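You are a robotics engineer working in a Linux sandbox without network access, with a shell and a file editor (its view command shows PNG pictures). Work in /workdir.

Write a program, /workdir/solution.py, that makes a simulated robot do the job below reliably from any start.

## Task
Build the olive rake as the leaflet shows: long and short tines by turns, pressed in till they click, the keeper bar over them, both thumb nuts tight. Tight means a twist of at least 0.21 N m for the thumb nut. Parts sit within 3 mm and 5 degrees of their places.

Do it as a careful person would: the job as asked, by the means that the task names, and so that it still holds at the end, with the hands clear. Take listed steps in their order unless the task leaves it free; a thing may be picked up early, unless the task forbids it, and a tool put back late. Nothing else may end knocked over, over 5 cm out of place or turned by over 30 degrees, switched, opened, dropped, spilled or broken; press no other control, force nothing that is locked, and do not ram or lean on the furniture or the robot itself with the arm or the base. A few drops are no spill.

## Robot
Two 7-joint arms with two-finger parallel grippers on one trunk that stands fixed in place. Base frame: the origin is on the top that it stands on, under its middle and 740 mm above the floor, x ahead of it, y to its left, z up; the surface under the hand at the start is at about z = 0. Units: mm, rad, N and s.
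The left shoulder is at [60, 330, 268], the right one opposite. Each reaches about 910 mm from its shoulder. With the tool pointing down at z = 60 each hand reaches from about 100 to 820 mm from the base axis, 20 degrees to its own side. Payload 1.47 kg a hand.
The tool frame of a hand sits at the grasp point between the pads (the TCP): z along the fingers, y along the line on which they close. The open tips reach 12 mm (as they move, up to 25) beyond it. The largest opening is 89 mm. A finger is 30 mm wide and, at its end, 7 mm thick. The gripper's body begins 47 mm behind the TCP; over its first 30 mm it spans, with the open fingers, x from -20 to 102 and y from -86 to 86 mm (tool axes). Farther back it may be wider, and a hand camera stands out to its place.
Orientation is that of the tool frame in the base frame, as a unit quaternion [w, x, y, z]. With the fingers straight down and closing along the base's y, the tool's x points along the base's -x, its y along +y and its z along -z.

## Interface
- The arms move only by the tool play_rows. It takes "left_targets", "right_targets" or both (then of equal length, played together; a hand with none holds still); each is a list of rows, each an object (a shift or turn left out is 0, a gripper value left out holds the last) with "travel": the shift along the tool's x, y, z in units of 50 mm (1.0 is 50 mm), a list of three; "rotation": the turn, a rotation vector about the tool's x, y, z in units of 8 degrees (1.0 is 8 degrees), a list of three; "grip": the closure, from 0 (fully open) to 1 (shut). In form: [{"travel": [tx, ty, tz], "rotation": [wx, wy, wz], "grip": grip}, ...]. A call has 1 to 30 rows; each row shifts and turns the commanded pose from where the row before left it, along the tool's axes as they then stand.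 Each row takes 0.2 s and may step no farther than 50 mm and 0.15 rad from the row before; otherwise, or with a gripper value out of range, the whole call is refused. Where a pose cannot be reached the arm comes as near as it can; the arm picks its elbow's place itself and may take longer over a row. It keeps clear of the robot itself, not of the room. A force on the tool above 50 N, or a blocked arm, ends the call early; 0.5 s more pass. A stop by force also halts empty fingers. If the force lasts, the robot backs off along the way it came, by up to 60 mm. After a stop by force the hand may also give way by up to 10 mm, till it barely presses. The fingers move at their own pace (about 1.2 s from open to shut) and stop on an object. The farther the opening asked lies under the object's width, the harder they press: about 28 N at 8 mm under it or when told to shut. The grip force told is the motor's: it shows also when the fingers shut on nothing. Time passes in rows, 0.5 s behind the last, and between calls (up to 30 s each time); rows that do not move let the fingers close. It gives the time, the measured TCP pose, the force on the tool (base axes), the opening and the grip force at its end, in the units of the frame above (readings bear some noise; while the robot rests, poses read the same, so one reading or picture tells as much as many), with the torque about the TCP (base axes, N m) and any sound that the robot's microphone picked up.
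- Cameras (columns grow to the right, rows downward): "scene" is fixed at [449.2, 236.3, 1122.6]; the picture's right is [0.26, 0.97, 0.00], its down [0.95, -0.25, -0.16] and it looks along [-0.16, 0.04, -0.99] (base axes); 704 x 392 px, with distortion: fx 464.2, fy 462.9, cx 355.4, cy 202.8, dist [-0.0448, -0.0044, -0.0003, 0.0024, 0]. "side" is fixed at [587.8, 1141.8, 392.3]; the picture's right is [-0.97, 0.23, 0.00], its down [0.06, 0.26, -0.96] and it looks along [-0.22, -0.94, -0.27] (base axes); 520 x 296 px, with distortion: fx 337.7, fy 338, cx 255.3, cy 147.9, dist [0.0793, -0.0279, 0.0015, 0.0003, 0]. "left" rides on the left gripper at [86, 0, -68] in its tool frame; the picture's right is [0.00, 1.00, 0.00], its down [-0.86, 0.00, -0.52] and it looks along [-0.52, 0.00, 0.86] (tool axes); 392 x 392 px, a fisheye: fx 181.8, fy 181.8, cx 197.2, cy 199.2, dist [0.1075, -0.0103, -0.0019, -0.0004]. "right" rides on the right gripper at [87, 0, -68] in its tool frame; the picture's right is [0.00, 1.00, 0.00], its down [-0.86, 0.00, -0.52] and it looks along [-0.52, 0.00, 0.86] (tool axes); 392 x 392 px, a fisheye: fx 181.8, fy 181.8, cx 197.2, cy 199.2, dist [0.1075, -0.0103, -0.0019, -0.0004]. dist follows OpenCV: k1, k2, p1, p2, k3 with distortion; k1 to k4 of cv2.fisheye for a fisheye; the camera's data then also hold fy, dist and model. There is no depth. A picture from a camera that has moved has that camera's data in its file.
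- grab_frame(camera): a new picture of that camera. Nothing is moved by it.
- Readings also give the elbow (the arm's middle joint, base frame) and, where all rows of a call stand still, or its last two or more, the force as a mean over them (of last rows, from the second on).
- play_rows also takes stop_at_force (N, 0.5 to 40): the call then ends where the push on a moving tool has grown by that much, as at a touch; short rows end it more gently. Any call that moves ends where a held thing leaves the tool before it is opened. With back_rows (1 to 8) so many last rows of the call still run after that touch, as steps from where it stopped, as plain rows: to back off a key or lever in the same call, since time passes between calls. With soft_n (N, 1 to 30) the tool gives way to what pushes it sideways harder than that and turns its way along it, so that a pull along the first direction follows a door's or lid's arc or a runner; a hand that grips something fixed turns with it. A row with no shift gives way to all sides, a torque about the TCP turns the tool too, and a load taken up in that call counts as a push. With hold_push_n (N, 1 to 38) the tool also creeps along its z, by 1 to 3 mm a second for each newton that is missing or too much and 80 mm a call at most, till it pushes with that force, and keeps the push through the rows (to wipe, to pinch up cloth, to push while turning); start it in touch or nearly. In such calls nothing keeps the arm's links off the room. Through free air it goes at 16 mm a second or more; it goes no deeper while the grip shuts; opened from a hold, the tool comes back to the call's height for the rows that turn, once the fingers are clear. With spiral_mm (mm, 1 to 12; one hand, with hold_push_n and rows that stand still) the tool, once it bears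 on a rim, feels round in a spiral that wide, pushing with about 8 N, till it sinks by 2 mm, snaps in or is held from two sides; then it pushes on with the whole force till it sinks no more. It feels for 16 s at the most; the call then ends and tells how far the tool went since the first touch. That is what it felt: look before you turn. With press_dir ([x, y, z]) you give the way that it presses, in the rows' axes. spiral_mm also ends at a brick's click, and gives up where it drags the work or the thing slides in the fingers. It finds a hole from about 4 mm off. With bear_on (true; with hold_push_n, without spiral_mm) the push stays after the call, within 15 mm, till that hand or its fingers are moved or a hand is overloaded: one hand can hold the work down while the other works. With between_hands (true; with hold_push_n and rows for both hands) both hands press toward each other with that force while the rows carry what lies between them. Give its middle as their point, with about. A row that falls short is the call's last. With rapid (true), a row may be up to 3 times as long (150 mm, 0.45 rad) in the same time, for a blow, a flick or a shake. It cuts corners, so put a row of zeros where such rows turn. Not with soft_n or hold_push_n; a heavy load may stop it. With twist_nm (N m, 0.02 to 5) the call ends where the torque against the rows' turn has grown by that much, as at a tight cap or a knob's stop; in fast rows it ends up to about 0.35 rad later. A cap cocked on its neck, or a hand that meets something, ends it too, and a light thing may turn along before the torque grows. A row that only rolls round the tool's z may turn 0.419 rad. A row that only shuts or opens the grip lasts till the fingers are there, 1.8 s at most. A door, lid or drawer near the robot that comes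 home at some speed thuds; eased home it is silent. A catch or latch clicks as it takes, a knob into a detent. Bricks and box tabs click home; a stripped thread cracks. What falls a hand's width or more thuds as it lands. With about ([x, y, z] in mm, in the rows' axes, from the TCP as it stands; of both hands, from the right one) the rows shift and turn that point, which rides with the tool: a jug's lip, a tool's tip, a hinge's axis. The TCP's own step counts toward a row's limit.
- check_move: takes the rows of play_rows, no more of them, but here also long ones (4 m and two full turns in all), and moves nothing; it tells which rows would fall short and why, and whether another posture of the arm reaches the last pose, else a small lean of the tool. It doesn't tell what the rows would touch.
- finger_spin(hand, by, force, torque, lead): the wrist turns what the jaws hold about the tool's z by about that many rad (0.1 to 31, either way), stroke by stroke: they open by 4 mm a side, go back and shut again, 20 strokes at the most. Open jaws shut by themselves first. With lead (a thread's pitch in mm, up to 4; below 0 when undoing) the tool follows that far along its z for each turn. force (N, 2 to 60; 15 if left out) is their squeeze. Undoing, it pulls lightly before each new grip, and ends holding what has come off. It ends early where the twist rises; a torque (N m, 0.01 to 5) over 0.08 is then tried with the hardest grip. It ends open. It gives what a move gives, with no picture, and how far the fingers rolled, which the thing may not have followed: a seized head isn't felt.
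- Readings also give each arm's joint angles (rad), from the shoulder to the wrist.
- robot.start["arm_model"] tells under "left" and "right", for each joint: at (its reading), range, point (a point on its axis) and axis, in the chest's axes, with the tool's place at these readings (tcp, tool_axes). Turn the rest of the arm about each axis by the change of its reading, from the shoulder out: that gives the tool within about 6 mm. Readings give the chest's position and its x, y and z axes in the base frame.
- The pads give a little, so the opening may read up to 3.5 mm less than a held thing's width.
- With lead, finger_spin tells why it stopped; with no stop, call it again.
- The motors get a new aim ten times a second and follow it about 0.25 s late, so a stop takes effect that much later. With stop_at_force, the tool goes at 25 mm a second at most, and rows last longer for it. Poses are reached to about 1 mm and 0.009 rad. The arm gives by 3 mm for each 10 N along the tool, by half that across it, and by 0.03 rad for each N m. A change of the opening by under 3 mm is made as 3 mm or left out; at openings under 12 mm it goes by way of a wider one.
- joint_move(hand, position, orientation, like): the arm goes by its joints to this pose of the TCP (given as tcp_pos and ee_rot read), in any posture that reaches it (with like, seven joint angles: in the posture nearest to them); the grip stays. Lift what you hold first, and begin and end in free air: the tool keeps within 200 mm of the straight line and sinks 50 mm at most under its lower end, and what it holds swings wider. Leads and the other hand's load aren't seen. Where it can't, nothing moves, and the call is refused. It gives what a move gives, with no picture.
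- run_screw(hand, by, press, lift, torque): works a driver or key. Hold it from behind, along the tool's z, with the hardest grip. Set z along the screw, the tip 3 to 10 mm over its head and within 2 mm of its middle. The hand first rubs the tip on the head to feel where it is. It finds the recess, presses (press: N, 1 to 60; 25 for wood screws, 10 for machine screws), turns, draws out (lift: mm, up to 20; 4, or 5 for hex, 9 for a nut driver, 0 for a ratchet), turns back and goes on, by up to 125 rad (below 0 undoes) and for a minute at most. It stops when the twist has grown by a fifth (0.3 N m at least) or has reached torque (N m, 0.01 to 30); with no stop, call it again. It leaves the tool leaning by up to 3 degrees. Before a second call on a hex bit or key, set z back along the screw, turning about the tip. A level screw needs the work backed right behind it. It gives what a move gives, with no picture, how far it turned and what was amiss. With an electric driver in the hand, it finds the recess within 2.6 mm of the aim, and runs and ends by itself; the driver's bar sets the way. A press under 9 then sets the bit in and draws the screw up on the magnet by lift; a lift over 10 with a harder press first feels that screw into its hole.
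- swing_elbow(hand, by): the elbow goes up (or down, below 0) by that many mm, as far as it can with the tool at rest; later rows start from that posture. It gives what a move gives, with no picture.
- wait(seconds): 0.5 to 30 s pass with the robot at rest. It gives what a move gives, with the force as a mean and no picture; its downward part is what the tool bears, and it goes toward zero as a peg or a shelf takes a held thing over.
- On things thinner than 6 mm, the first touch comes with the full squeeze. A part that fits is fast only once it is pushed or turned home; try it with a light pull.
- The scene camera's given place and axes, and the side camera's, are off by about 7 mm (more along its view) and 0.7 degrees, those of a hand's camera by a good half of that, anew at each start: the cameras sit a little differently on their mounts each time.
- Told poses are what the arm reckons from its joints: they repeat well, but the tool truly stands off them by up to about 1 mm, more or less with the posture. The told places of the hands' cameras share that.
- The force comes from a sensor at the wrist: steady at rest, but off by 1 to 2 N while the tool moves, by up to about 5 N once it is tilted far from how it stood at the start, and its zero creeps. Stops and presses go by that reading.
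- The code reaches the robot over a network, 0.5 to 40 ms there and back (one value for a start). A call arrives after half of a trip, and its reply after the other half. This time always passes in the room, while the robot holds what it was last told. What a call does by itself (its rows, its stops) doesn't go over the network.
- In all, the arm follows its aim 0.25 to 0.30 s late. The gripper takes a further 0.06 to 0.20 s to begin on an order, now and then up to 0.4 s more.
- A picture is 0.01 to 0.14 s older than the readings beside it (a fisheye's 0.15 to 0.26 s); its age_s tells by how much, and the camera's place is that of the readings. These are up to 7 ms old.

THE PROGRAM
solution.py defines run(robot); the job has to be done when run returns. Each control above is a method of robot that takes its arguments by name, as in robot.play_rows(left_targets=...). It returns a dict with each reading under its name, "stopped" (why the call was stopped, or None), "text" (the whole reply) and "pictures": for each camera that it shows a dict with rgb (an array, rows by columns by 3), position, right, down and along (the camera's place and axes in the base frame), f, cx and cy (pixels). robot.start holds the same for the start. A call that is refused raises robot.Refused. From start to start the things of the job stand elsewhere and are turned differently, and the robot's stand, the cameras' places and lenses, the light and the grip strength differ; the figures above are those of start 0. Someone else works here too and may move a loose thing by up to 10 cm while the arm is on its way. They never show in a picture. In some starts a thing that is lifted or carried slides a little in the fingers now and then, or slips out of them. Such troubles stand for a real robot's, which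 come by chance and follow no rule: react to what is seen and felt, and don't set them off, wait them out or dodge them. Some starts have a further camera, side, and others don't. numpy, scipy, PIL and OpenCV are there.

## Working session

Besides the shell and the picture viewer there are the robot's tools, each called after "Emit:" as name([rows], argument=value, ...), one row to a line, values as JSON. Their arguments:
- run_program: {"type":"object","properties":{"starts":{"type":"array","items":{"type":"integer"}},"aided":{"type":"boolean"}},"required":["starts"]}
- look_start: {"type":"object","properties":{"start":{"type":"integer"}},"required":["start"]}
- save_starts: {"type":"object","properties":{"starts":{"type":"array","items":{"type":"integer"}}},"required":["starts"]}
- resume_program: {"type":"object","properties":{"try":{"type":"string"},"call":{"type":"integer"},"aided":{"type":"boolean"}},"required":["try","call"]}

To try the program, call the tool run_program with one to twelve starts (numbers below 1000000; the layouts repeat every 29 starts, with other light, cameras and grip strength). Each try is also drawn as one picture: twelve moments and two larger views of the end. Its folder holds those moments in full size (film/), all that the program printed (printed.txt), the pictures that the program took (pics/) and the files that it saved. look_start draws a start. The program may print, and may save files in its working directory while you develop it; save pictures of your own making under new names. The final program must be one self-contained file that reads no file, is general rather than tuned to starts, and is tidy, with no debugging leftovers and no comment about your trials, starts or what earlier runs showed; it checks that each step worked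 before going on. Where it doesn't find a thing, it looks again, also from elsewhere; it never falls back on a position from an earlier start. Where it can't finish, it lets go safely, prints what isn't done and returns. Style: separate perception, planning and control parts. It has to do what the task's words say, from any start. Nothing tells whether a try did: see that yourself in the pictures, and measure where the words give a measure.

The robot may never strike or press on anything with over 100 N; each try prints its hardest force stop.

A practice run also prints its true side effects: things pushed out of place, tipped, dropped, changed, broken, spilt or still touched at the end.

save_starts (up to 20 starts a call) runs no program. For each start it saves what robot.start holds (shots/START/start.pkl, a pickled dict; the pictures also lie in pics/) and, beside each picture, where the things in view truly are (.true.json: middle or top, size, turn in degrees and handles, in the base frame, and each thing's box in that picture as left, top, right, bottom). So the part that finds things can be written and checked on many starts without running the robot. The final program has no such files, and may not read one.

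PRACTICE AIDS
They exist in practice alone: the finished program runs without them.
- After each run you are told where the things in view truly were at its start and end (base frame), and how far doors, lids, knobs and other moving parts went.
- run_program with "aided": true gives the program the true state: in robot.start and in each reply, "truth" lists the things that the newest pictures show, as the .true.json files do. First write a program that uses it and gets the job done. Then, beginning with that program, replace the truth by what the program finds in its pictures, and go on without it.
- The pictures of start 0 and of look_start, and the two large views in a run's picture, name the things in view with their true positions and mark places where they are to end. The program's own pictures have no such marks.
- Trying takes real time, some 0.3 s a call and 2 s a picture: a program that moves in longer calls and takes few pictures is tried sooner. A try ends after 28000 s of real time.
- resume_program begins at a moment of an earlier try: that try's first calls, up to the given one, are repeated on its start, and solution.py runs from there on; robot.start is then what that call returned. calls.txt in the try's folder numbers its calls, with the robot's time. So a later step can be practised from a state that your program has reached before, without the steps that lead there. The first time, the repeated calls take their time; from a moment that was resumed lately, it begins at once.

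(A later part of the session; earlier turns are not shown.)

```bash
cd /workdir && cat src/e_plan.py
```

```text
# ======================================================================================
# Planning
# ======================================================================================

TRANSIT_Z = 320.0      # the hand passes over everything on the table at this height
CARRY_Z = 45.0         # a part is carried this low as far as it can be
HOVER = 45.0           # the hand waits this far behind a hold, for a last look
TINE_OPENING, NUT_OPENING, BAR_OPENING = 22.0, 44.0, 50.0
CAMERA = vec(87.0, 0.0, -68.0)
TABLE_TILTS = np.radians([-28.0, 60.0])     # how far the hand can tilt at the table

# The idle arm's joints. Stowed, its bulky shoulder housing is turned away from the middle.
STANDBY = vec(0.44, 0.0, 0.0, 1.57, 0.0, 1.57, 0.0)
STOWED = vec(-2.0, 0.15, 2.44, 1.6, 0.1, 1.65, 0.0)


class Kinematics:
    """One arm's joints, for many poses at once."""

    def __init__(self, model, chest):
        self.zero = np.array(model["at"])
        self.limits = np.array(model["range"])
        self.points = chest.to_base(model["point"])
        self.axes = np.array(model["axis"]) @ chest.R.T
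        self.axes /= norm(self.axes)[:, None]
        tool_axes = Rotation.from_matrix(np.array(model["tool_axes"]).T).as_matrix()
        self.tool = Pose(chest.to_base(model["tcp"]), chest.R @ tool_axes)
        self.shoulder = self.points[0]
        self.sense = np.sign(self.axes[0, 2])

    def forward(self, joints):
        """TCP places, tool axes, and a point on and the direction of each joint's axis."""
        R, shift = np.tile(np.eye(3), (len(joints), 1, 1)), np.zeros((len(joints), 3))
        points, axes = [], []
        for i, (point, axis) in enumerate(zip(self.points, self.axes)):
            points.append(R @ point + shift)
            axes.append(R @ axis)
            R = R @ turn((joints[:, i, None] - self.zero[i]) * axis)
            shift = points[-1] - R @ point
        return R @ self.tool.p + shift, R @ self.tool.R, np.stack(points, 1), np.stack(axes, 1)

    def pose_at(self, joints):
        places, tool_axes, _, _ = self.forward(joints[None])
        return Pose(places[0], tool_axes[0])

    def solve(self, poses):
        """Elbow-up joint angles for the poses, and which of them are in reach."""
        p, R = np.array([pose.p for pose in poses]), np.array([pose.R for pose in poses])
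        joints = np.tile([0.0, 0.0, 0.0, 1.4, 0.0, 1.4, 0.0], (len(poses), 1))
        joints[:, 0] = self.sense * bearing(p - 250 * R[:, :, 2] - self.shoulder)
        joints[:, 6] = -self.sense * np.array([self.split(pose)[1] for pose in poses])
        free = [0, 1, 3, 4, 5, 6]
        for _ in range(30):
            tcp, tool_axes, points, axes = self.forward(joints)
            error = np.hstack([(p - tcp) / 300, turn_vector(R @ tool_axes.transpose(0, 2, 1))])
            if abs(error).max() < 1e-3:
                break
            J = np.concatenate([np.cross(axes, tcp[:, None] - points) / 300, axes], 2)[:, free]
            step = np.linalg.solve(J @ J.transpose(0, 2, 1) + 1e-4 * np.eye(6),
                                   J @ error[..., None])[..., 0]
            joints[:, free] += step / np.maximum(1.0, abs(step).max(1, keepdims=True) / 0.4)
        margin = vec(0.1, 0.05, 0.1, 0.01, 0.1, 0.05, 0.1)
        within = (joints > self.limits[:, 0] + margin) & (joints < self.limits[:, 1] - margin)
        return joints, (abs(error).max(1) < 3e-3) & within.all(1) & (joints[:, 3] > 0.45)

    def links(self, joints):
        """Spheres around the arm from the shoulder to the wrist: middles and radii."""
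        _, _, points, axes = self.forward(joints)
        shoulder, upper, elbow, wrist, flange = (points[:, i] for i in (1, 2, 3, 5, 6))
        middles = [shoulder + self.sense * out * axes[:, 1] for out in (-10, 65)]
        middles += [shoulder + t * (upper - shoulder) for t in (0.35, 0.7, 1.0)]
        middles += [elbow + side * 45 * axes[:, 3] for side in (-1, 1)]
        middles += [elbow + t * (wrist - elbow) for t in (0.25, 0.5, 0.75)]
        middles += [wrist + side * 45 * axes[:, 5] for side in (-1, 1)]
        middles += [flange, (flange + wrist) / 2]
        return np.stack(middles, 1), vec(*[55] * 5, *[50] * 5, *[45] * 4)

    def split(self, pose):
        """The tool's lean (a rotation vector in its own axes) and its roll from the arm's plane."""
        relative = turn(-UP * bearing(pose.p - self.shoulder)) @ pose.R
        axis = np.cross(-UP, relative[:, 2])
        lean = axis / (norm(axis) + 1e-12) * np.arctan2(norm(axis), -relative[2, 2])
        return lean @ relative, bearing(turn(-lean) @ relative[:, 0])

    def join(self, point, lean, roll):
        return Pose(point, pointing_down(bearing(point - self.shoulder) + roll) @ turn(lean))

    def sweep(self, start, goal, start_roll=None):
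        """Poses a row apart from start to goal, round the shoulder and within the wrist's range."""
        (lean0, roll0), (lean1, roll1) = self.split(start), self.split(goal)
        if start_roll is not None:
            roll0 = start_roll + wrap(roll0 - start_roll)
        offsets = [(pose.p - self.shoulder) * vec(1, 1, 0) for pose in (start, goal)]
        (radius0, radius1), (angle0, angle1) = norm(offsets), bearing(np.array(offsets))
        line = offsets[0] + np.linspace(0, 1, 30)[:, None] * (offsets[1] - offsets[0])
        straight = norm(line).min() > min(radius0, radius1, 280.0) - 1.0

        def pose_at(t):
            point = start.p + t * (goal.p - start.p)
            if not straight:
                outward = heading(angle0 + t * (angle1 - angle0))
                point = at_height(self.shoulder + (radius0 + t * (radius1 - radius0)) * outward,
                                  point[2])
            return self.join(point, lean0 + t * (lean1 - lean0), roll0 + t * (roll1 - roll0))

        count = 1
        while True:
            poses = [pose_at(t) for t in np.linspace(0, 1, count + 1)]
            stride = max(max(a.gap(b)[0] / 45, a.gap(b)[1] / 0.135) for a, b in zip(poses, poses[1:]))
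            if stride <= 1 and count >= abs(roll1 - roll0) / 0.3:
                return poses[1:]
            count = max(count + 1, int(count * stride))


def straight_line(start, goal, step=45.0, angle=0.135):
    distance, rotation = start.gap(goal)
    count = int(max(1, np.ceil(distance / step), np.ceil(rotation / angle)))
    spin = turn_vector(start.R.T @ goal.R)
    return [Pose(start.p + t * (goal.p - start.p), start.R @ turn(t * spin))
            for t in np.arange(1, count + 1) / count]


def through(corners):
    """Straight lines from corner to corner."""
    return [pose for a, b in zip(corners, corners[1:]) if a.gap(b)[0] > 0.1 for pose in straight_line(a, b)]


def eased(start, poses):
    """The same path in rows of half the length."""
    halves = [Pose((a.p + b.p) / 2, a.R @ turn(turn_vector(a.R.T @ b.R) / 2))
              for a, b in zip([start] + poses, poses)]
    return [pose for pair in zip(halves, poses) for pose in pair]


def tip_reach(width):
    """How far the fingertips reach beyond the TCP at this opening."""
    return np.sqrt(55.0 ** 2 - ((width - 18.0) / 2) ** 2) - 29.9


def box_points(xs, ys, zs, spacing=22.0):
    spans = [np.linspace(low, high, int(abs(high - low) / spacing) + 2) for low, high in (xs, ys, zs)]
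    return np.array(list(itertools.product(*spans)))


def hand_parts(width):
    """Points that fill the hand's parts, in tool axes: fingers and their links, body, camera."""
    half, tip = width / 2, tip_reach(width)
    parts = []
    for side in (-1, 1):
        parts.append(np.vstack([box_points((-15, 15), (side * half, side * (half + 7)), (tip, tip)),
                                box_points((-15, 15), (side * half, side * (half + 13)), (-14, 5))]))
        parts.append(np.vstack([box_points((-18, 18), (side * half, side * (half + 24)), (-25, -25)),
                                box_points((-20, 20), (0, side * (half + 42)), (-78, -47))]))
    parts.append(box_points((-36, 36), (-52, 52), (-150, -79), 36.0))
    parts.append(box_points((-58, -36), (-14, 14), (-120, -82), 40.0))
    parts.append(np.vstack([box_points((68, 104), (-22, 22), (-105, -47)),
                            box_points((40, 100), (-20, 20), (-150, -120), 40.0)]))
    return parts


class Box:
    def __init__(self, frame, xs, ys, zs):
        low, high = np.sort([xs, ys, zs]).T
        self.frame, self.half = Pose(frame.to_base((low + high) / 2), frame.R), (high - low) / 2

    def distance(self, points):
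        beyond = abs(self.frame.to_local(points)) - self.half
        return norm(np.maximum(beyond, 0.0)) + np.minimum(beyond.max(-1), 0.0)

    def outline(self):
        """Clouds of points that cover it piece by piece."""
        return [self.frame.to_base(box_points(*np.outer(self.half + 4.0, [-1, 1]), 60.0))]


class Rod:
    def __init__(self, start, end, radius):
        self.start, self.span, self.radius = np.array(start, float), np.subtract(end, start), radius

    def distance(self, points):
        offsets = points - self.start
        along = np.clip(offsets @ self.span / (self.span @ self.span + 1e-9), 0.0, 1.0)
        return norm(offsets - along[..., None] * self.span) - self.radius

    def outline(self):
        ball = box_points((-1, 1), (-1, 1), (-1, 1), 1.0)
        ball = (self.radius + 4.0) * ball / np.maximum(norm(ball), 0.1)[:, None]
        ends = self.start + np.outer(np.linspace(0, 1, int(norm(self.span) / 60) + 2), self.span)
        return [np.vstack([a + ball, b + ball]) for a, b in zip(ends, ends[1:])]


def robot_body(shoulders):
    """The robot's fixed parts: its camera mast and the arms' pedestals."""
    base = Pose.level([0, 0, 0], 0.0)
    body = {"mast foot": Rod([0, 0, -20], [0, 0, 10], 52.0),
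            "mast neck": Rod([0, 0, 40], [0, 0, 70], 40.0),
            "mast plate": Box(base, (-115, 68), (-30, 30), (88, 112)),
            "mast": Rod([0, 0, 110], [-200, 0, 830], 22.0)}
    for hand, shoulder in shoulders.items():
        foot = Pose.level(at_height(shoulder, 0), 0.0)
        body[hand + " flange"] = Box(foot, (-58, 58), (-58, 58), (0, 10))
        body[hand + " pedestal"] = Rod(foot.p, shoulder, 50.0)
    return body


def surroundings(head):
    """The head in its jig, and the wall behind it."""
    things = {"head": Box(head, (-170, 170), (-16, 16), (80, BAR_SEAT)),
              "head's neck": Box(head, (-116, 116), (-16, 16), (0, 80)),
              "jig plate": Box(head, (-150, 150), (-45, 45), (0, PLATE_Z)),
              "jig ring": Box(head, (-26, 26), (-28, 28), (0, 30)),
              "wall": Box(head, (-1500, 1500), (450, 900), (0, 1500))}
    for u in STUDS:
        things[f"jig post {u}"] = Box(head, np.sign(u) * vec(115, 141), (-28, 28), (0, 110))
        things[f"stud {u}"] = Rod(head.to_base([u, 0, BAR_SEAT]), head.to_base([u, 0, STUD_TOP - 4]), 4.0)
    return things


def leaflet_room(head, fronts):
    """The room behind the bare table that the leaning leaflet may take up, strip by strip."""
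    leaning = head.R @ turn([-0.35, 0.0, 0.0])
    return {f"leaflet {u}": Box(Pose(head.to_base([u, front, 0]), leaning), (-45, 45), (0, 400), (0, 290))
            for u, front in zip(LEAFLET_STRIPS, fronts)}


@dataclass
class Mover:
    """An arm with what it carries (points in tool axes) among the things it has to avoid."""
    kinematics: Kinematics
    hand: str
    shape: np.ndarray
    obstacles: dict

    def clearance(self, poses):
        """The least gap to any obstacle at each pose; -inf where it is out of reach."""
        joints, reached = self.kinematics.solve(poses)
        points = np.array([pose.to_base(self.shape) for pose in poses])
        links, radii = self.kinematics.links(joints)
        # The links' spheres are generous, and the robot has the last word on its own body.
        radii = radii - 15.0
        gap = (links[..., 2] - radii).min(1)
        gap = np.minimum(gap, norm(points[:, :, None] - links[:, None, :5]).min((1, 2)) - 55.0)
        for name, thing in self.obstacles.items():
            gap = np.minimum(gap, thing.distance(points).min(1))
            if name not in (self.hand + " flange", self.hand + " pedestal"):
                gap = np.minimum(gap, (thing.distance(links[:, 2:]) - radii[2:]).min(1))
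        above_table = points[..., 2].min(1) > 0.0
        return np.where(reached & above_table, gap, -np.inf)

    def least_gap(self, poses):
        return self.clearance(poses[:1] + eased(poses[0], poses[1:])).min()

    def is_clear(self, poses, margin):
        return self.least_gap(poses) >= margin

    def ways_up(self, pose, height, margin):
        """Poses at transit height, the plainest first, that have a clear way to `pose`."""
        lean, roll = self.kinematics.split(pose)
        outward = heading(bearing(pose.p - self.kinematics.shoulder))
        sideways = np.cross(UP, outward)
        for z in dict.fromkeys([max(height, pose.p[2]), height, height + 80]):
            for out, side in [(0, 0), (70, 0), (-70, 0), (0, 80), (0, -80), (150, 0), (-150, 0),
                              (90, 120), (90, -120), (-90, 120), (-90, -120), (-240, 0)]:
                point = at_height(pose.p + out * outward + side * sideways, z)
                for kept in ((1.0, 0.0) if norm(lean) > 0.05 else (1.0,)):
                    via = self.kinematics.join(point, kept * lean, roll)
                    if self.is_clear(self.kinematics.sweep(pose, via), margin):
                        yield via

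    def routes(self, start, start_roll, goal, height):
        """Clear paths from start to goal, as lists of poses, the plainest first."""
        sweep = self.kinematics.sweep
        margin = min(15.0, self.clearance([goal])[0] - 2.0)
        start_gap = self.clearance([start])[0]
        if not np.isfinite(margin):
            return
        if np.isfinite(start_gap):
            margin = min(margin, start_gap - 2.0)
        direct = sweep(start, goal, start_roll)
        skip = 0 if np.isfinite(start_gap) else 2
        if self.is_clear(direct[skip:] + [goal], margin):
            yield direct
        exits = list(itertools.islice(self.ways_up(start, height, margin), 3)) or [start.raised(40)]
        entries = list(itertools.islice(self.ways_up(goal, height, margin), 4))
        ways = [[exit_, entry] for entry in entries for exit_ in exits]
        ways += [[exit_, hub, entry] for exit_, entry in ways[:2] for hub in self.hubs(exit_, entry)]
        narrow = []
        for way in ways:
            across = sweep(way[0], way[1], start_roll) + (sweep(*way[1:]) if way[2:] else [])
            gap = self.least_gap(across[skip:] + way[-1:])
            route = sweep(start, way[0]) + across + sweep(way[-1], goal)
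            if gap >= margin:
                yield route
            elif gap > 6.0:
                narrow.append((gap, route))
        yield from (route for _, route in sorted(narrow, key=lambda item: -item[0]))

    def hubs(self, start, goal):
        """Poses by way of which the hand may get round something tall."""
        shoulder = self.kinematics.shoulder
        first, last = bearing(np.array([start.p, goal.p]) - shoulder)
        return [self.kinematics.join(at_height(shoulder + radius * heading(first + t * (last - first)),
                                               max(start.p[2], goal.p[2])), np.zeros(3), roll)
                for radius, roll, t in itertools.product((250, 420), (0.0, 1.5, -1.5), (0.5, 0.1, 0.9))]

    def low_routes(self, start, start_roll, goal, head):
        """Clear paths to a goal by the head that stay low till they are beside it."""
        margin = min(12.0, self.clearance([start, goal]).min() - 2.0)
        (from_u, _, _), (u, n, _) = head.to_local([start.p, goal.p])
        lowest = goal.to_base(self.shape)[:, 2].min()
        lanes = [(0, -75), (0, -95), (70, -75), (90, -20), (0, -125)] if margin > 0.0 else []
        for height, (out, lane) in itertools.product((CARRY_Z, 2 * CARRY_Z), lanes):
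            beside = goal.shifted(head.R @ vec(out * np.sign(u), lane - n, 0.0))
            low, lane_u = beside.raised(height - lowest), u + out * np.sign(u)
            if self.clearance([low, beside]).min() < margin:
                continue
            for wide, via_u in itertools.product((0, -70), (lane_u, 190.0 * np.sign(from_u), from_u, 0.0)):
                via = low.shifted(head.R @ vec(via_u - lane_u, wide, 0.0))
                path = self.kinematics.sweep(start, via, start_roll) + through([via, low, beside, goal])
                if self.is_clear(path, margin):
                    yield path


def viewing_poses(target, distance, yaws, slant):
    """Poses in which the hand's camera sees the target past the fingers, as (cost, pose)."""
    poses = []
    for yaw, tilt, aside in itertools.product(yaws, (0.0, -0.35, 0.35), (0.0, -0.5, 0.5)):
        sight = vec(-np.sin(slant), aside, np.cos(slant))
        pose = Pose.placing(CAMERA + distance * sight / norm(sight), target, pointing_down(yaw, tilt))
        poses.append((600 * abs(tilt) + 600 * abs(aside), pose))
    return poses


def tap_offsets(count):
    """Places round an aim at which to feel for a hole, more of them along x than across."""
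    grid = [(2.4 * (i + j % 2 / 2), 2.1 * j) for i in range(-6, 6) for j in range(-3, 4)]
    return np.array(sorted(grid, key=lambda offset: np.hypot(offset[0], 1.5 * offset[1]))[:count])


def backed_off(pose, by):
    return pose.shifted(-by * pose.R[:, 2])


def fingertip_height(pose, width):
    return pose.to_base(np.vstack(hand_parts(width)[:4]))[:, 2].min()


def resting(point, R, local, width, height):
    """The hand with its point `local` over `point` and its lowest fingertip at `height`."""
    pose = Pose.placing(local, point, R)
    return pose.raised(height - fingertip_height(pose, width))


def righting_tilt(up):
    """The tilt, as near as the table allows, at which this way in tool axes points up; and the rest."""
    wanted = np.arctan2(up[0], -up[2])
    tilt = TABLE_TILTS.mean() + np.clip(wrap(wanted - TABLE_TILTS.mean()), *TABLE_TILTS - TABLE_TILTS.mean())
    return tilt, abs(wrap(wanted - tilt))


def nut_holds(nut, shoulder, stud):
    """Ways to take a nut by its rim, as (cost, pose). A nut that lies wrong is taken to be turned."""
    middle, axis = nut.to_base(NUT_MIDDLE), nut.R[:, 2]
    outward, floor = bearing(middle - shoulder), nut.to_base(NUT_OUTLINE)[:, 2].min()
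    roll_at_stud = wrap(stud.yaw - bearing(stud.p - shoulder))
    if abs(axis[2]) > 0.9:
        yaws = outward + np.radians(np.arange(-150, 151, 15))
    else:
        yaws = bearing(axis) + np.radians([0, 180, -8, 8, 172, 188])
    holds = []
    for tilt, yaw in itertools.product((0, -14, 14, -27, 30, 45, 60), yaws):
        R = pointing_down(yaw, np.radians(tilt))
        pad = vec(-np.clip(0.4 * tilt, -8, 8), 0.0, 20.0)
        height = floor + (1.5 if axis[2] < 0.9 else 3.0 if tilt else 5.5)
        cost = (35 + 0.3 * abs(tilt) if tilt else 0) + 7 * abs(wrap(yaw - outward) - roll_at_stud)
        cost += 120 * righting_tilt(axis @ R)[1]
        holds.append((cost, resting(middle, R, pad, 2 * NUT_RADIUS, height)))
    return holds


def bar_holds(bar, offsets, tilts):
    """Ways to take the bar by its sides, so far from its middle, as (cost, pose)."""
    holds = []
    for end, offset, tilt in itertools.product((0.0, np.pi), offsets, tilts):
        R = pointing_down(bar.yaw + end, np.radians(tilt))
        pad = vec(0.0, 0.0, tip_reach(BAR_WIDTH))
        cost = 0.5 * abs(tilt - tilts[0]) + 0.1 * abs(offset - offsets[0])
        holds.append((cost, resting(bar.p + offset * heading(bar.yaw + end), R, pad, BAR_WIDTH, 1.5)))
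    return holds


def tine_in_tool(along, slant, end, depth=8.0):
    """A tine's frame in tool axes, when the fingers lie across it and slant toward its foot."""
    R = turn([0.0, np.pi / 2 + np.radians(slant), 0.0]) @ turn(UP * end)
    hand = Pose.placing(UP * (tip_reach(TINE_OPENING) - depth), UP * along, R)
    return Pose.level([0, 0, 0], 0.0).within(hand)


def tine_holds(tine, along, slant, end):
    """Ways to take a fallen tine with this grip, as (cost, pose)."""
    holds = []
    for depth in (8.0, 4.0, 1.0) if slant < 45 else (8.0,):
        held = tine_in_tool(along, slant, end, depth)
        for spin in np.radians(np.arange(0, 360, 12)):
            pose = Pose(tine.p, tine.R @ turn(UP * spin)).carrier(held)
            if pose.R[2, 2] > -0.6:
                continue
            pose = pose.raised(max(0.0, 0.3 - fingertip_height(pose, TINE_OPENING)))
            x, _, z = pose.to_local(tine.to_base(np.outer(along + np.arange(-20, 16), UP))).T
            if np.sum((abs(x) < 15.0) & (z < tip_reach(TINE_OPENING))) >= 5:
                holds.append((abs(pose.R[2, :2]) @ (12.0, 60.0) + 2 * (8.0 - depth), pose))
    return holds


def squared(held):
    """A held tine's frame, drawn into the plane midway between the pads."""
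    axis = held.R[:, 2] * vec(1, 0, 1)
    return Pose(held.p * vec(1, 0, 1), turn([0.0, np.arctan2(axis[0], axis[2]), 0.0]))


def standing_poses(held, feet):
    """The hand's poses that have the held tine upright at one of the feet, as (foot, pose)."""
    return [(foot, Pose.level(foot, yaw).carrier(held))
            for foot in feet for yaw in np.arange(24) * np.pi / 12]
```

```bash
cd /workdir && cat src/h_arm.py src/j_bench.py
```

```text
# ======================================================================================
# Control
# ======================================================================================

class Trouble(Exception):
    """A step did not work."""


class Lost(Trouble):
    """The hand no longer holds its part."""


def grip_row(width):
    return {"grip": float(np.clip(1 - width / 88.9, 0.0, 1.0))}


class Arm:
    """One arm's moves and readings. `aim` follows the pose that the robot was last told."""

    def __init__(self, robot, hand, readings):
        self.robot, self.hand, self.readings = robot, hand, readings
        chest = Pose(np.array(readings["chest position"]), np.array(readings["chest axes"]).T)
        self.kinematics = Kinematics(readings["arm_model"][hand], chest)
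        self.aim = self.pose
        self.mount = np.zeros(6)
        self.load = None        # points of the held part, in tool axes
        self.load_up = None     # the way, in tool axes, that is to point up when it is put down
        self.heard = ""

    def reading(self, name):
        return np.array(self.readings[f"{self.hand}_{name}"], float)

    @property
    def pose(self):
        return Pose(self.reading("tcp_pos"), Rotation.from_quat(np.roll(self.reading("ee_rot"), -1)).as_matrix())

    @property
    def width(self):
        return float(self.reading("width"))

    @property
    def roll(self):
        return -self.kinematics.sense * self.reading("joint angles")[6]

    @property
    def stowed(self):
        return abs(self.reading("joint angles")[2]) > 1.5

    def assume(self, joints):
        goal = self.kinematics.pose_at(joints)
        orientation = np.roll(Rotation.from_matrix(goal.R).as_quat(), 1)
        self.readings.update(self.robot.joint_move(hand=self.hand, position=goal.p.tolist(),
                                                   orientation=orientation.tolist(), like=joints.tolist()))
        self.aim = self.pose

    def rows(self, poses):
        return [{"travel": (a.to_local(b.p) / 50.0).tolist(),
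                 "rotation": (turn_vector(a.R.T @ b.R) / np.radians(8.0)).tolist()}
                for a, b in zip([self.aim] + poses, poses)]

    def play(self, rows, **options):
        """Plays the rows and tells whether they ran to their end."""
        reply = self.robot.play_rows(**{self.hand + "_targets": rows}, **options)
        self.readings.update(reply)
        self.heard += "".join(line for line in reply["text"].splitlines() if "heard" in line)
        if reply["stopped"]:
            self.aim = self.pose
        if self.load is not None and (self.width < 2.5 or "left the" in (reply["stopped"] or "")):
            self.open(self.width + 14.0)
            raise Lost("it slipped out of the fingers")
        return not reply["stopped"]

    def follow(self, poses, **options):
        for first in range(0, len(poses), 30):
            part = poses[first:first + 30]
            rows = self.rows(part)
            self.aim = part[-1]
            if not self.play(rows, **options):
                return False
        return True

    def go(self, poses):
        """Follows the poses through free air and makes sure of getting there."""
        if not self.follow(poses):
            raise Trouble(f"the {self.hand} arm was stopped: {self.readings['stopped']}")
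        distance, angle = self.pose.gap(poses[-1])
        if distance > 2.0 or angle > 0.015:
            self.aim = self.pose
            self.follow(straight_line(self.aim, poses[-1]))
            distance, angle = self.pose.gap(poses[-1])
        if distance > 6.0 or angle > 0.05:
            self.aim = self.pose
            raise Trouble(f"the {self.hand} arm fell short of its aim")

    def move(self, pose, step=45.0):
        self.go(straight_line(self.aim, pose, step))

    def shift(self, by, step=45.0, **options):
        return self.follow(straight_line(self.aim, self.aim.shifted(by), step), **options)

    def centre(self, local, point, within=0.5):
        """Shifts the hand till its point `local` is measured at `point`."""
        for _ in range(2):
            error = point - self.pose.to_base(local)
            if norm(error) > within:
                self.shift(error)

    def feel_down(self, depth, force, step=4.0):
        """Lowers the hand by `depth` at most and tells whether it touched."""
        return not self.shift(-UP * depth, step, stop_at_force=force)

    def feel_in(self, tip, mouth, depth, taps, step=4.0):
        """Lowers the held part's point `tip` into an opening, trying round about if it meets the rim."""
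        sideways = self.aim.R[:, 1]
        for offset in tap_offsets(taps) @ [np.cross(sideways, UP), sideways]:
            self.centre(tip, mouth + offset + UP * 10.0)
            self.feel_down(10.0 + depth + 5.0, 4.0, step)
            sunk = mouth[2] - self.pose.to_base(tip)[2]
            if sunk > 5.5:
                return
            self.shift(UP * (10.0 + sunk), 8.0)
        raise Trouble("it does not go into its place")

    def spiral_in(self, tip, mouth, depth):
        """Like feel_in, for a part that is held so firmly that it can be rubbed over the rim."""
        def sunk():
            return mouth[2] - self.pose.to_base(tip)[2]

        for offset in [np.zeros(3)] + [3.0 * heading(angle) for angle in np.arange(3) * 2 * np.pi / 3]:
            self.centre(tip, mouth + offset + UP * 10.0)
            self.feel_down(10.0 + depth + 5.0, 4.0, 2.5)
            if sunk() < 5.5:
                self.play([{"travel": [0.0, 0.0, 0.0]}] * 5, hold_push_n=8.0, spiral_mm=5.0)
                self.aim = self.pose
            if sunk() > 5.5:
                return
            self.shift(UP * (10.0 + sunk()), 8.0)
        raise Trouble("it does not go into its place")

    def push_till_click(self, limit):
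        """Pushes down harder and harder, then eases off. Tells whether a click was heard."""
        for push in [5.0] + [2.0] * int(limit / 3.3):
            if "snap" in self.heard or self.reading("wrist_force")[2] > limit:
                break
            self.shift(-UP * push, 2.5)
        self.follow(straight_line(self.aim, self.pose, 5.0))
        return "snap" in self.heard

    def roll_rows(self, angle, count, sink=0.0):
        """Rows that turn the hand clockwise about its own z and let it sink along it."""
        self.aim = Pose(self.aim.to_base([0.0, 0.0, sink]), self.aim.R @ turn(UP * angle))
        return [{"travel": [0.0, 0.0, sink / count / 50.0],
                 "rotation": [0.0, 0.0, angle / count / np.radians(8.0)]}] * count

    def allows(self, poses):
        """Whether the robot finds the whole path in reach and clear of itself."""
        stride = int(np.ceil(len(poses) / 30))
        rows = self.rows(poses[::-stride][::-1])
        try:
            return "every row is in reach" in self.robot.check_move(**{self.hand + "_targets": rows})["text"]
        except self.robot.Refused:
            return False

    def open(self, width):
        self.load = None
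        if abs(self.width - width) > 2.0:
            self.play([grip_row(width)])

    def shut(self):
        self.play([grip_row(0.0)])
        return self.width

    def hold(self, points, up):
        """Notes that the fingers have a thing with this outline and this upper side (base frame)."""
        self.load, self.load_up = self.pose.to_local(points), up @ self.pose.R

    def look(self):
        self.play([{"travel": [0.0, 0.0, 0.0]}])
        return self.view(self.robot.grab_frame(camera=self.hand)["pictures"][self.hand])

    def view(self, picture):
        view = View(picture, self.mount)
        for part in hand_parts(self.width)[:4]:
            view.hide(self.pose.to_base(part * vec(1.1, 1.1, 1.0)))
        view.usable[int(view.centre[1] + 0.72 * view.focal[1]):] = 0
        return view

    def body(self):
        """The arm as it stands, as obstacles."""
        links, radii = self.kinematics.links(self.reading("joint angles")[None])
        parts = {f"link {i}": Rod(p, p, r) for i, (p, r) in enumerate(zip(links[0], radii))}
        half = self.width / 2 + 42
        parts["gripper"] = Box(self.pose, (-40, 40), (-half, half), (-150, 25))
        parts["camera"] = Box(self.pose, (0, 105), (-22, 22), (-150, -47))
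        return parts


class Bench:
    """Both arms and what is known of the table: getting about, looking, picking, putting down."""

    def __init__(self, robot):
        self.robot = robot
        readings = dict(robot.start)
        self.arms = [Arm(robot, hand, readings) for hand in HANDS]
        self.fixed = robot_body({arm.hand: arm.kinematics.shoulder for arm in self.arms})
        self.loose_bar, self.loose_nuts = None, []
        self.head, self.racks = None, {}
        self.leaflet_fronts = np.full(len(LEAFLET_STRIPS), 60.0)
        self.nuts_lie_upright = True
        self.worker = self.helper = self.busy = None

    # ---- what stands where -------------------------------------------------------------

    def note_tine(self, foot, kind):
        self.fixed[f"tine {foot}"] = Rod(foot, foot + UP * (kind.length - 4), 4.5)

    def forget_tine(self, foot):
        self.fixed.pop(f"tine {foot}", None)

    def vacant_slots(self):
        return [foot for feet in self.racks.values() for foot in feet if f"tine {foot}" not in self.fixed]

    def things(self):
        things = dict(self.fixed)
        for number, place in enumerate(self.loose_nuts):
            things[f"loose nut {number}"] = Rod(place, place + UP * 2.0, NUT_RADIUS + 2.0)
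        if self.loose_bar is not None:
            things["loose bar"] = Box(self.loose_bar, *BAR_EXTENT)
        return things

    def on_free_table(self, point, margin):
        u, n, _ = self.head.to_local(point)
        gap = min(thing.distance(at_height(point, 8.0)) for thing in self.fixed.values())
        return abs(u) < 650 and n > -390 and gap > margin

    def note_leaflet(self, view):
        self.leaflet_fronts = np.maximum(self.leaflet_fronts, find_leaflet_front(view, self.head))
        self.fixed.update(leaflet_room(self.head, self.leaflet_fronts))

    def note_loose_things(self, view, around, half_x, half_y):
        """Renews what is known of the bar and the nuts in the part of the table that the view shows."""
        def covered(place):
            return view.shows(place) and np.all(abs(around.to_local(place)[:2]) < (half_x, half_y))

        nuts = [place for place, length, breadth in find_spots(view, around, half_x, half_y)
                if 24.0 < length < 56.0 and breadth > 17.0 and self.on_free_table(place, 5.0)]
        self.loose_nuts = [place for place in self.loose_nuts if not covered(place)] + nuts
        if "set bar" not in self.fixed:
            bar, score = find_bar(view, around, half_x, half_y)
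            if score > 0.3 and self.on_free_table(bar.p, 5.0):
                self.loose_bar = bar
            elif self.loose_bar is not None and covered(self.loose_bar.p):
                self.loose_bar = None

    # ---- getting about -----------------------------------------------------------------

    def other(self, arm):
        return self.arms[1 - self.arms.index(arm)]

    def mover(self, arm, width=None, loaded=True):
        shape = hand_parts(arm.width if width is None else width)
        if loaded and arm.load is not None:
            shape.append(arm.load)
        idle_arm = self.other(arm).body() if self.other(arm) is not self.busy else {}
        return Mover(arm.kinematics, arm.hand, np.vstack(shape), {**self.things(), **idle_arm})

    def take_route(self, arm, routes, onward=()):
        for route in itertools.islice(routes, 4):
            if arm.allows(route + list(onward)):
                arm.go(route if arm.load is None else eased(arm.aim, route))
                return True
        return False

    def travel(self, arm, goal, then=None, height=TRANSIT_Z):
        """Takes the hand to the goal, if it can get there and straight on to `then`."""
        return self.take_route(arm, self.mover(arm).routes(arm.aim, arm.roll, goal, height),
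                               [] if then is None else straight_line(goal, then))

    def reach(self, arm, goals, height=TRANSIT_Z):
        """Takes the hand to the first of the goals that it can get to."""
        mover = self.mover(arm)
        roomy = (goal for first in range(0, len(goals), 40)
                 for goal, gap in zip(goals[first:], mover.clearance(goals[first:first + 40])) if gap > 10.0)
        return any(self.travel(arm, goal, height=height) for goal in itertools.islice(roomy, 8))

    def carry(self, goals):
        """Takes the held part to one of the goals by the head, low if it can, and gives that goal."""
        arm, mover = self.worker, self.mover(self.worker)
        for goal in goals:
            if self.take_route(arm, mover.low_routes(arm.aim, arm.roll, goal, self.head)):
                return goal
        for goal in goals:
            if self.travel(arm, goal, height=TRANSIT_Z + 15.0):
                return goal
        raise Trouble("there is no way to carry it to the head")

    def park(self, arm):
        """Puts the arm out of the other's way, and out of the scene camera's."""
        if arm.stowed:
            return
        kinematics = arm.kinematics
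        if arm is self.helper:
            goals = [kinematics.pose_at(STANDBY)]
        else:
            places = [at_height(kinematics.shoulder + 320 * heading(angle), z) for z in (400.0, 340.0)
                      for angle in np.radians((45, 65)) * np.sign(kinematics.shoulder[1])]
            goals = [kinematics.join(place, np.zeros(3), roll) for place in places for roll in (0.0, 1.2, -1.2)]
        if arm.pose.gap(goals[0])[0] > 20.0 and not self.reach(arm, goals, 400.0):
            raise Trouble(f"the {arm.hand} arm can't get out of the way")
        if arm is self.helper:
            arm.assume(STOWED)

    def use(self, arm):
        """Makes this the arm at work, with the other one parked."""
        if self.busy is not arm:
            self.busy = self.other(arm)
            self.park(self.busy)
            self.busy = arm
        if arm.stowed:
            arm.assume(STANDBY)

    def draw_back(self, arm):
        """Takes the hand straight out of close quarters."""
        way = -arm.aim.R[:, 2] if arm.load is None else UP
        poses = [arm.aim.shifted(way * by) for by in np.arange(0.0, 201.0, 20.0)]
        gaps = np.minimum(self.mover(arm).clearance(poses), 14.0)
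        gaps[0] -= 100.0 * (fingertip_height(arm.aim, arm.width) < 15.0)
        if np.argmax(gaps) > 0:
            arm.follow(straight_line(arm.aim, poses[np.argmax(gaps)], 15.0))

    # ---- looking -----------------------------------------------------------------------

    def masked(self, view, owner=None):
        """The view without the known things that could be taken for a loose part."""
        for name, thing in self.fixed.items():
            if name.startswith(("mast", "set", "tine", "leaflet")):
                for points in thing.outline():
                    view.hide(points)
        for arm in self.arms:
            if arm is not owner:
                for part in hand_parts(arm.width):
                    view.hide(arm.pose.to_base(part))
        return view

    def look_from_afar(self):
        return View(self.robot.grab_frame(camera="scene")["pictures"]["scene"])

    def look_at(self, target, distance, side=None, yaws=None, slant=0.25):
        """A picture of the target from that far, from above or from about `side`; or None."""
        arm = self.worker
        self.use(arm)
        if yaws is None:
            yaws = bearing(target - arm.kinematics.shoulder) + np.radians(np.arange(-140, 141, 20))
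        screens = [thing for thing in self.fixed.values() if thing.distance(target) > 0.0]
        goals = []
        for cost, pose in viewing_poses(target, distance, yaws, slant):
            sight = pose.to_base(CAMERA) - target
            off = 0.0 if side is None else norm(sight / distance - side / norm(side))
            line = target + np.outer(np.linspace(0.0, 1.0, 30), sight)
            if off < 0.4 and all(thing.distance(line).min() > 0.0 for thing in screens):
                way, angle = arm.pose.gap(pose)
                goals.append((cost + 2000 * off + way + 100 * angle, pose))
        goals.sort(key=lambda goal: goal[0])
        if not self.reach(arm, [pose for _, pose in goals]):
            return None
        view = arm.look()
        self.note_leaflet(view)
        return self.masked(view, arm)

    def look_closely(self, place, distances):
        """A picture of the place from the first of these distances that can be had, or None."""
        return next(filter(None, (self.look_at(place, distance) for distance in distances)), None)

    def look_around(self, place, distance, spread):
        """Pictures of the place from three sides, or from as many as can be had, and from above."""
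        views = []
        for angle in self.head.yaw + np.radians([-90, 30, 150, -30, -150, 90]):
            if len(views) < 3:
                views += filter(None, [self.look_at(place, distance, UP + spread * heading(angle))])
        return views + list(filter(None, [self.look_at(place, distance)]))

    def table_views(self, near=None):
        """Pictures of the table from ever new places, each with the frame and extent it covers."""
        places = [self.head.to_base([u, n, 0]) for u, n in [
            (-170, -170), (170, -170), (380, -130), (-380, -130), (0, -100), (250, 80), (-250, 80),
            (330, -280), (-330, -280), (0, 100), (520, 0), (-520, 0)]]
        if near is None:
            places.insert(0, None)
        else:
            places = [at_height(near, 0.0), None] + sorted(places, key=lambda place: norm(place - near))
        for place in places:
            if place is None:
                self.use(self.worker)
                self.park(self.worker)
                sight = self.masked(self.look_from_afar()), self.head, 650, 390
            else:
                sight = self.look_at(place, 400), Pose(place, self.head.R), 300, 300
            if sight[0] is not None:
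                self.note_loose_things(*sight)
                yield sight

    def search(self, near, lengths, distance, spread, fit):
        """The first frame that fit(views, place) gives for a spot of such length, or None."""
        tried = []
        for sight in self.table_views(near):
            spots = [place for place, length, breadth in find_spots(*sight)
                     if lengths[0] < length < lengths[1] and breadth > 5.0]
            for place in sorted(spots, key=lambda place: norm(place - sight[1].p))[:3]:
                if any(norm(place - other) < 30.0 for other in tried):
                    continue
                tried.append(place)
                views = self.look_around(place + UP * 10.0, distance, spread)
                frame = fit(views, place) if len(views) > 1 else None
                if frame is not None:
                    self.note_loose_things(views[-1], Pose(place, self.head.R), 200, 200)
                    return frame
        return None

    # ---- picking and putting down ------------------------------------------------------

    def approach(self, options, width, part, least_gap=3.0):
        """Takes a hand round the part to just behind the best hold, of those given as (cost, arm, pose)."""
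        ranked = []
        for arm in self.arms:
            own = [(cost, pose) for cost, owner, pose in options if owner is arm]
            if own:
                mover = self.mover(arm, width)
                gaps = np.minimum(*(mover.clearance([backed_off(pose, by) for _, pose in own])
                                    for by in (0.0, HOVER)))
                ranked += [(cost - 1.5 * min(gap, 22.0), arm, pose)
                           for (cost, pose), gap in zip(own, gaps) if gap > least_gap]
        ranked.sort(key=lambda option: option[0])
        self.fixed["part"] = part
        try:
            for arm in dict.fromkeys(arm for _, arm, _ in ranked):
                self.use(arm)
                arm.open(width)
                for hold in [pose for _, owner, pose in ranked if owner is arm][:25]:
                    if self.travel(arm, backed_off(hold, HOVER), hold):
                        return arm, hold
        finally:
            del self.fixed["part"]
        raise Trouble("no hand can get at it")

    def pick(self, arm, hold, part, outline, up, widths, beyond=0.0):
        """Takes the thing whose frame is `part`, lifts it, and gives that frame in tool axes."""
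        opening, near = arm.width, backed_off(hold, 18.0)
        arm.move(near, 25.0)
        arm.centre(np.zeros(3), near.p)
        arm.shift(backed_off(hold, -beyond).p - near.p, 3.0, stop_at_force=5.0)
        if arm.pose.gap(hold)[0] > 3.5 + beyond or not widths[0] < arm.shut() < widths[1]:
            arm.open(opening)
            arm.move(backed_off(hold, HOVER), 25.0)
            raise Trouble("it did not come between the fingers")
        held = part.within(arm.pose)
        held.p[1] -= held.to_base(outline.mean(0))[1]
        arm.hold(arm.pose.carrying(held).to_base(outline), up)
        arm.shift(UP * 8.0, 4.0)
        arm.shift(backed_off(hold, HOVER).p - hold.p, 12.0)
        return held

    def set_aside(self, arm):
        """Puts the held thing down on the open table, as upright as can be, and gives the place."""
        things, middle = self.things().values(), arm.load.mean(0)
        shoulder = at_height(self.worker.kinematics.shoulder, 0.0)
        places = [self.head.to_base([u, n, 0]) for u in range(-300, 301, 40) for n in (-115, -150, -190, -240)]
        places = [place for place in places if 290 < norm(place - shoulder) < 520
                  and min(thing.distance(place + UP * 10) for thing in things) > 60]
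        places.sort(key=lambda place: norm(place - arm.pose.to_base(middle)))
        tilt = righting_tilt(arm.load_up)[0]
        for share, yaws in itertools.product((1.0, 0.75, 0.0), [(0, 180), (-90, 90, -45, 45, -135, 135)]):
            rests = [Pose.placing(middle, place, pointing_down(self.head.yaw + yaw, share * tilt))
                     for place in places for yaw in np.radians(yaws)]
            rests = [rest.raised(-rest.to_base(arm.load)[:, 2].min()) for rest in rests]
            gaps = self.mover(arm).clearance([rest.raised(15.0) for rest in rests])
            for rest in itertools.islice(itertools.compress(rests, gaps > 25.0), 8):
                if self.travel(arm, rest.raised(HOVER), rest.raised(2.0)):
                    self.put_down(arm)
                    return at_height(rest.to_base(middle), 0.0)
        raise Trouble("there is no room to put it down")

    def put_down(self, arm):
        """Lowers the held thing till it bears on something, and lets go of it."""
        arm.feel_down(arm.pose.to_base(arm.load)[:, 2].min() + 6.0, 3.0)
        arm.open(arm.width + 14.0)
        arm.follow(straight_line(arm.aim, backed_off(arm.aim, HOVER).raised(15.0), 25.0))

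    def free_hand(self):
        """After a mishap: gets the hand clear and empty. Gives the place where its load went."""
        arm = self.busy
        if arm is None:
            return None
        try:
            self.draw_back(arm)
            if arm.load is not None:
                return self.set_aside(arm)
        except Trouble:
            if arm.load is not None:
                with contextlib.suppress(Lost):
                    self.put_down(arm)
        return at_height(arm.pose.p, 0.0)
```

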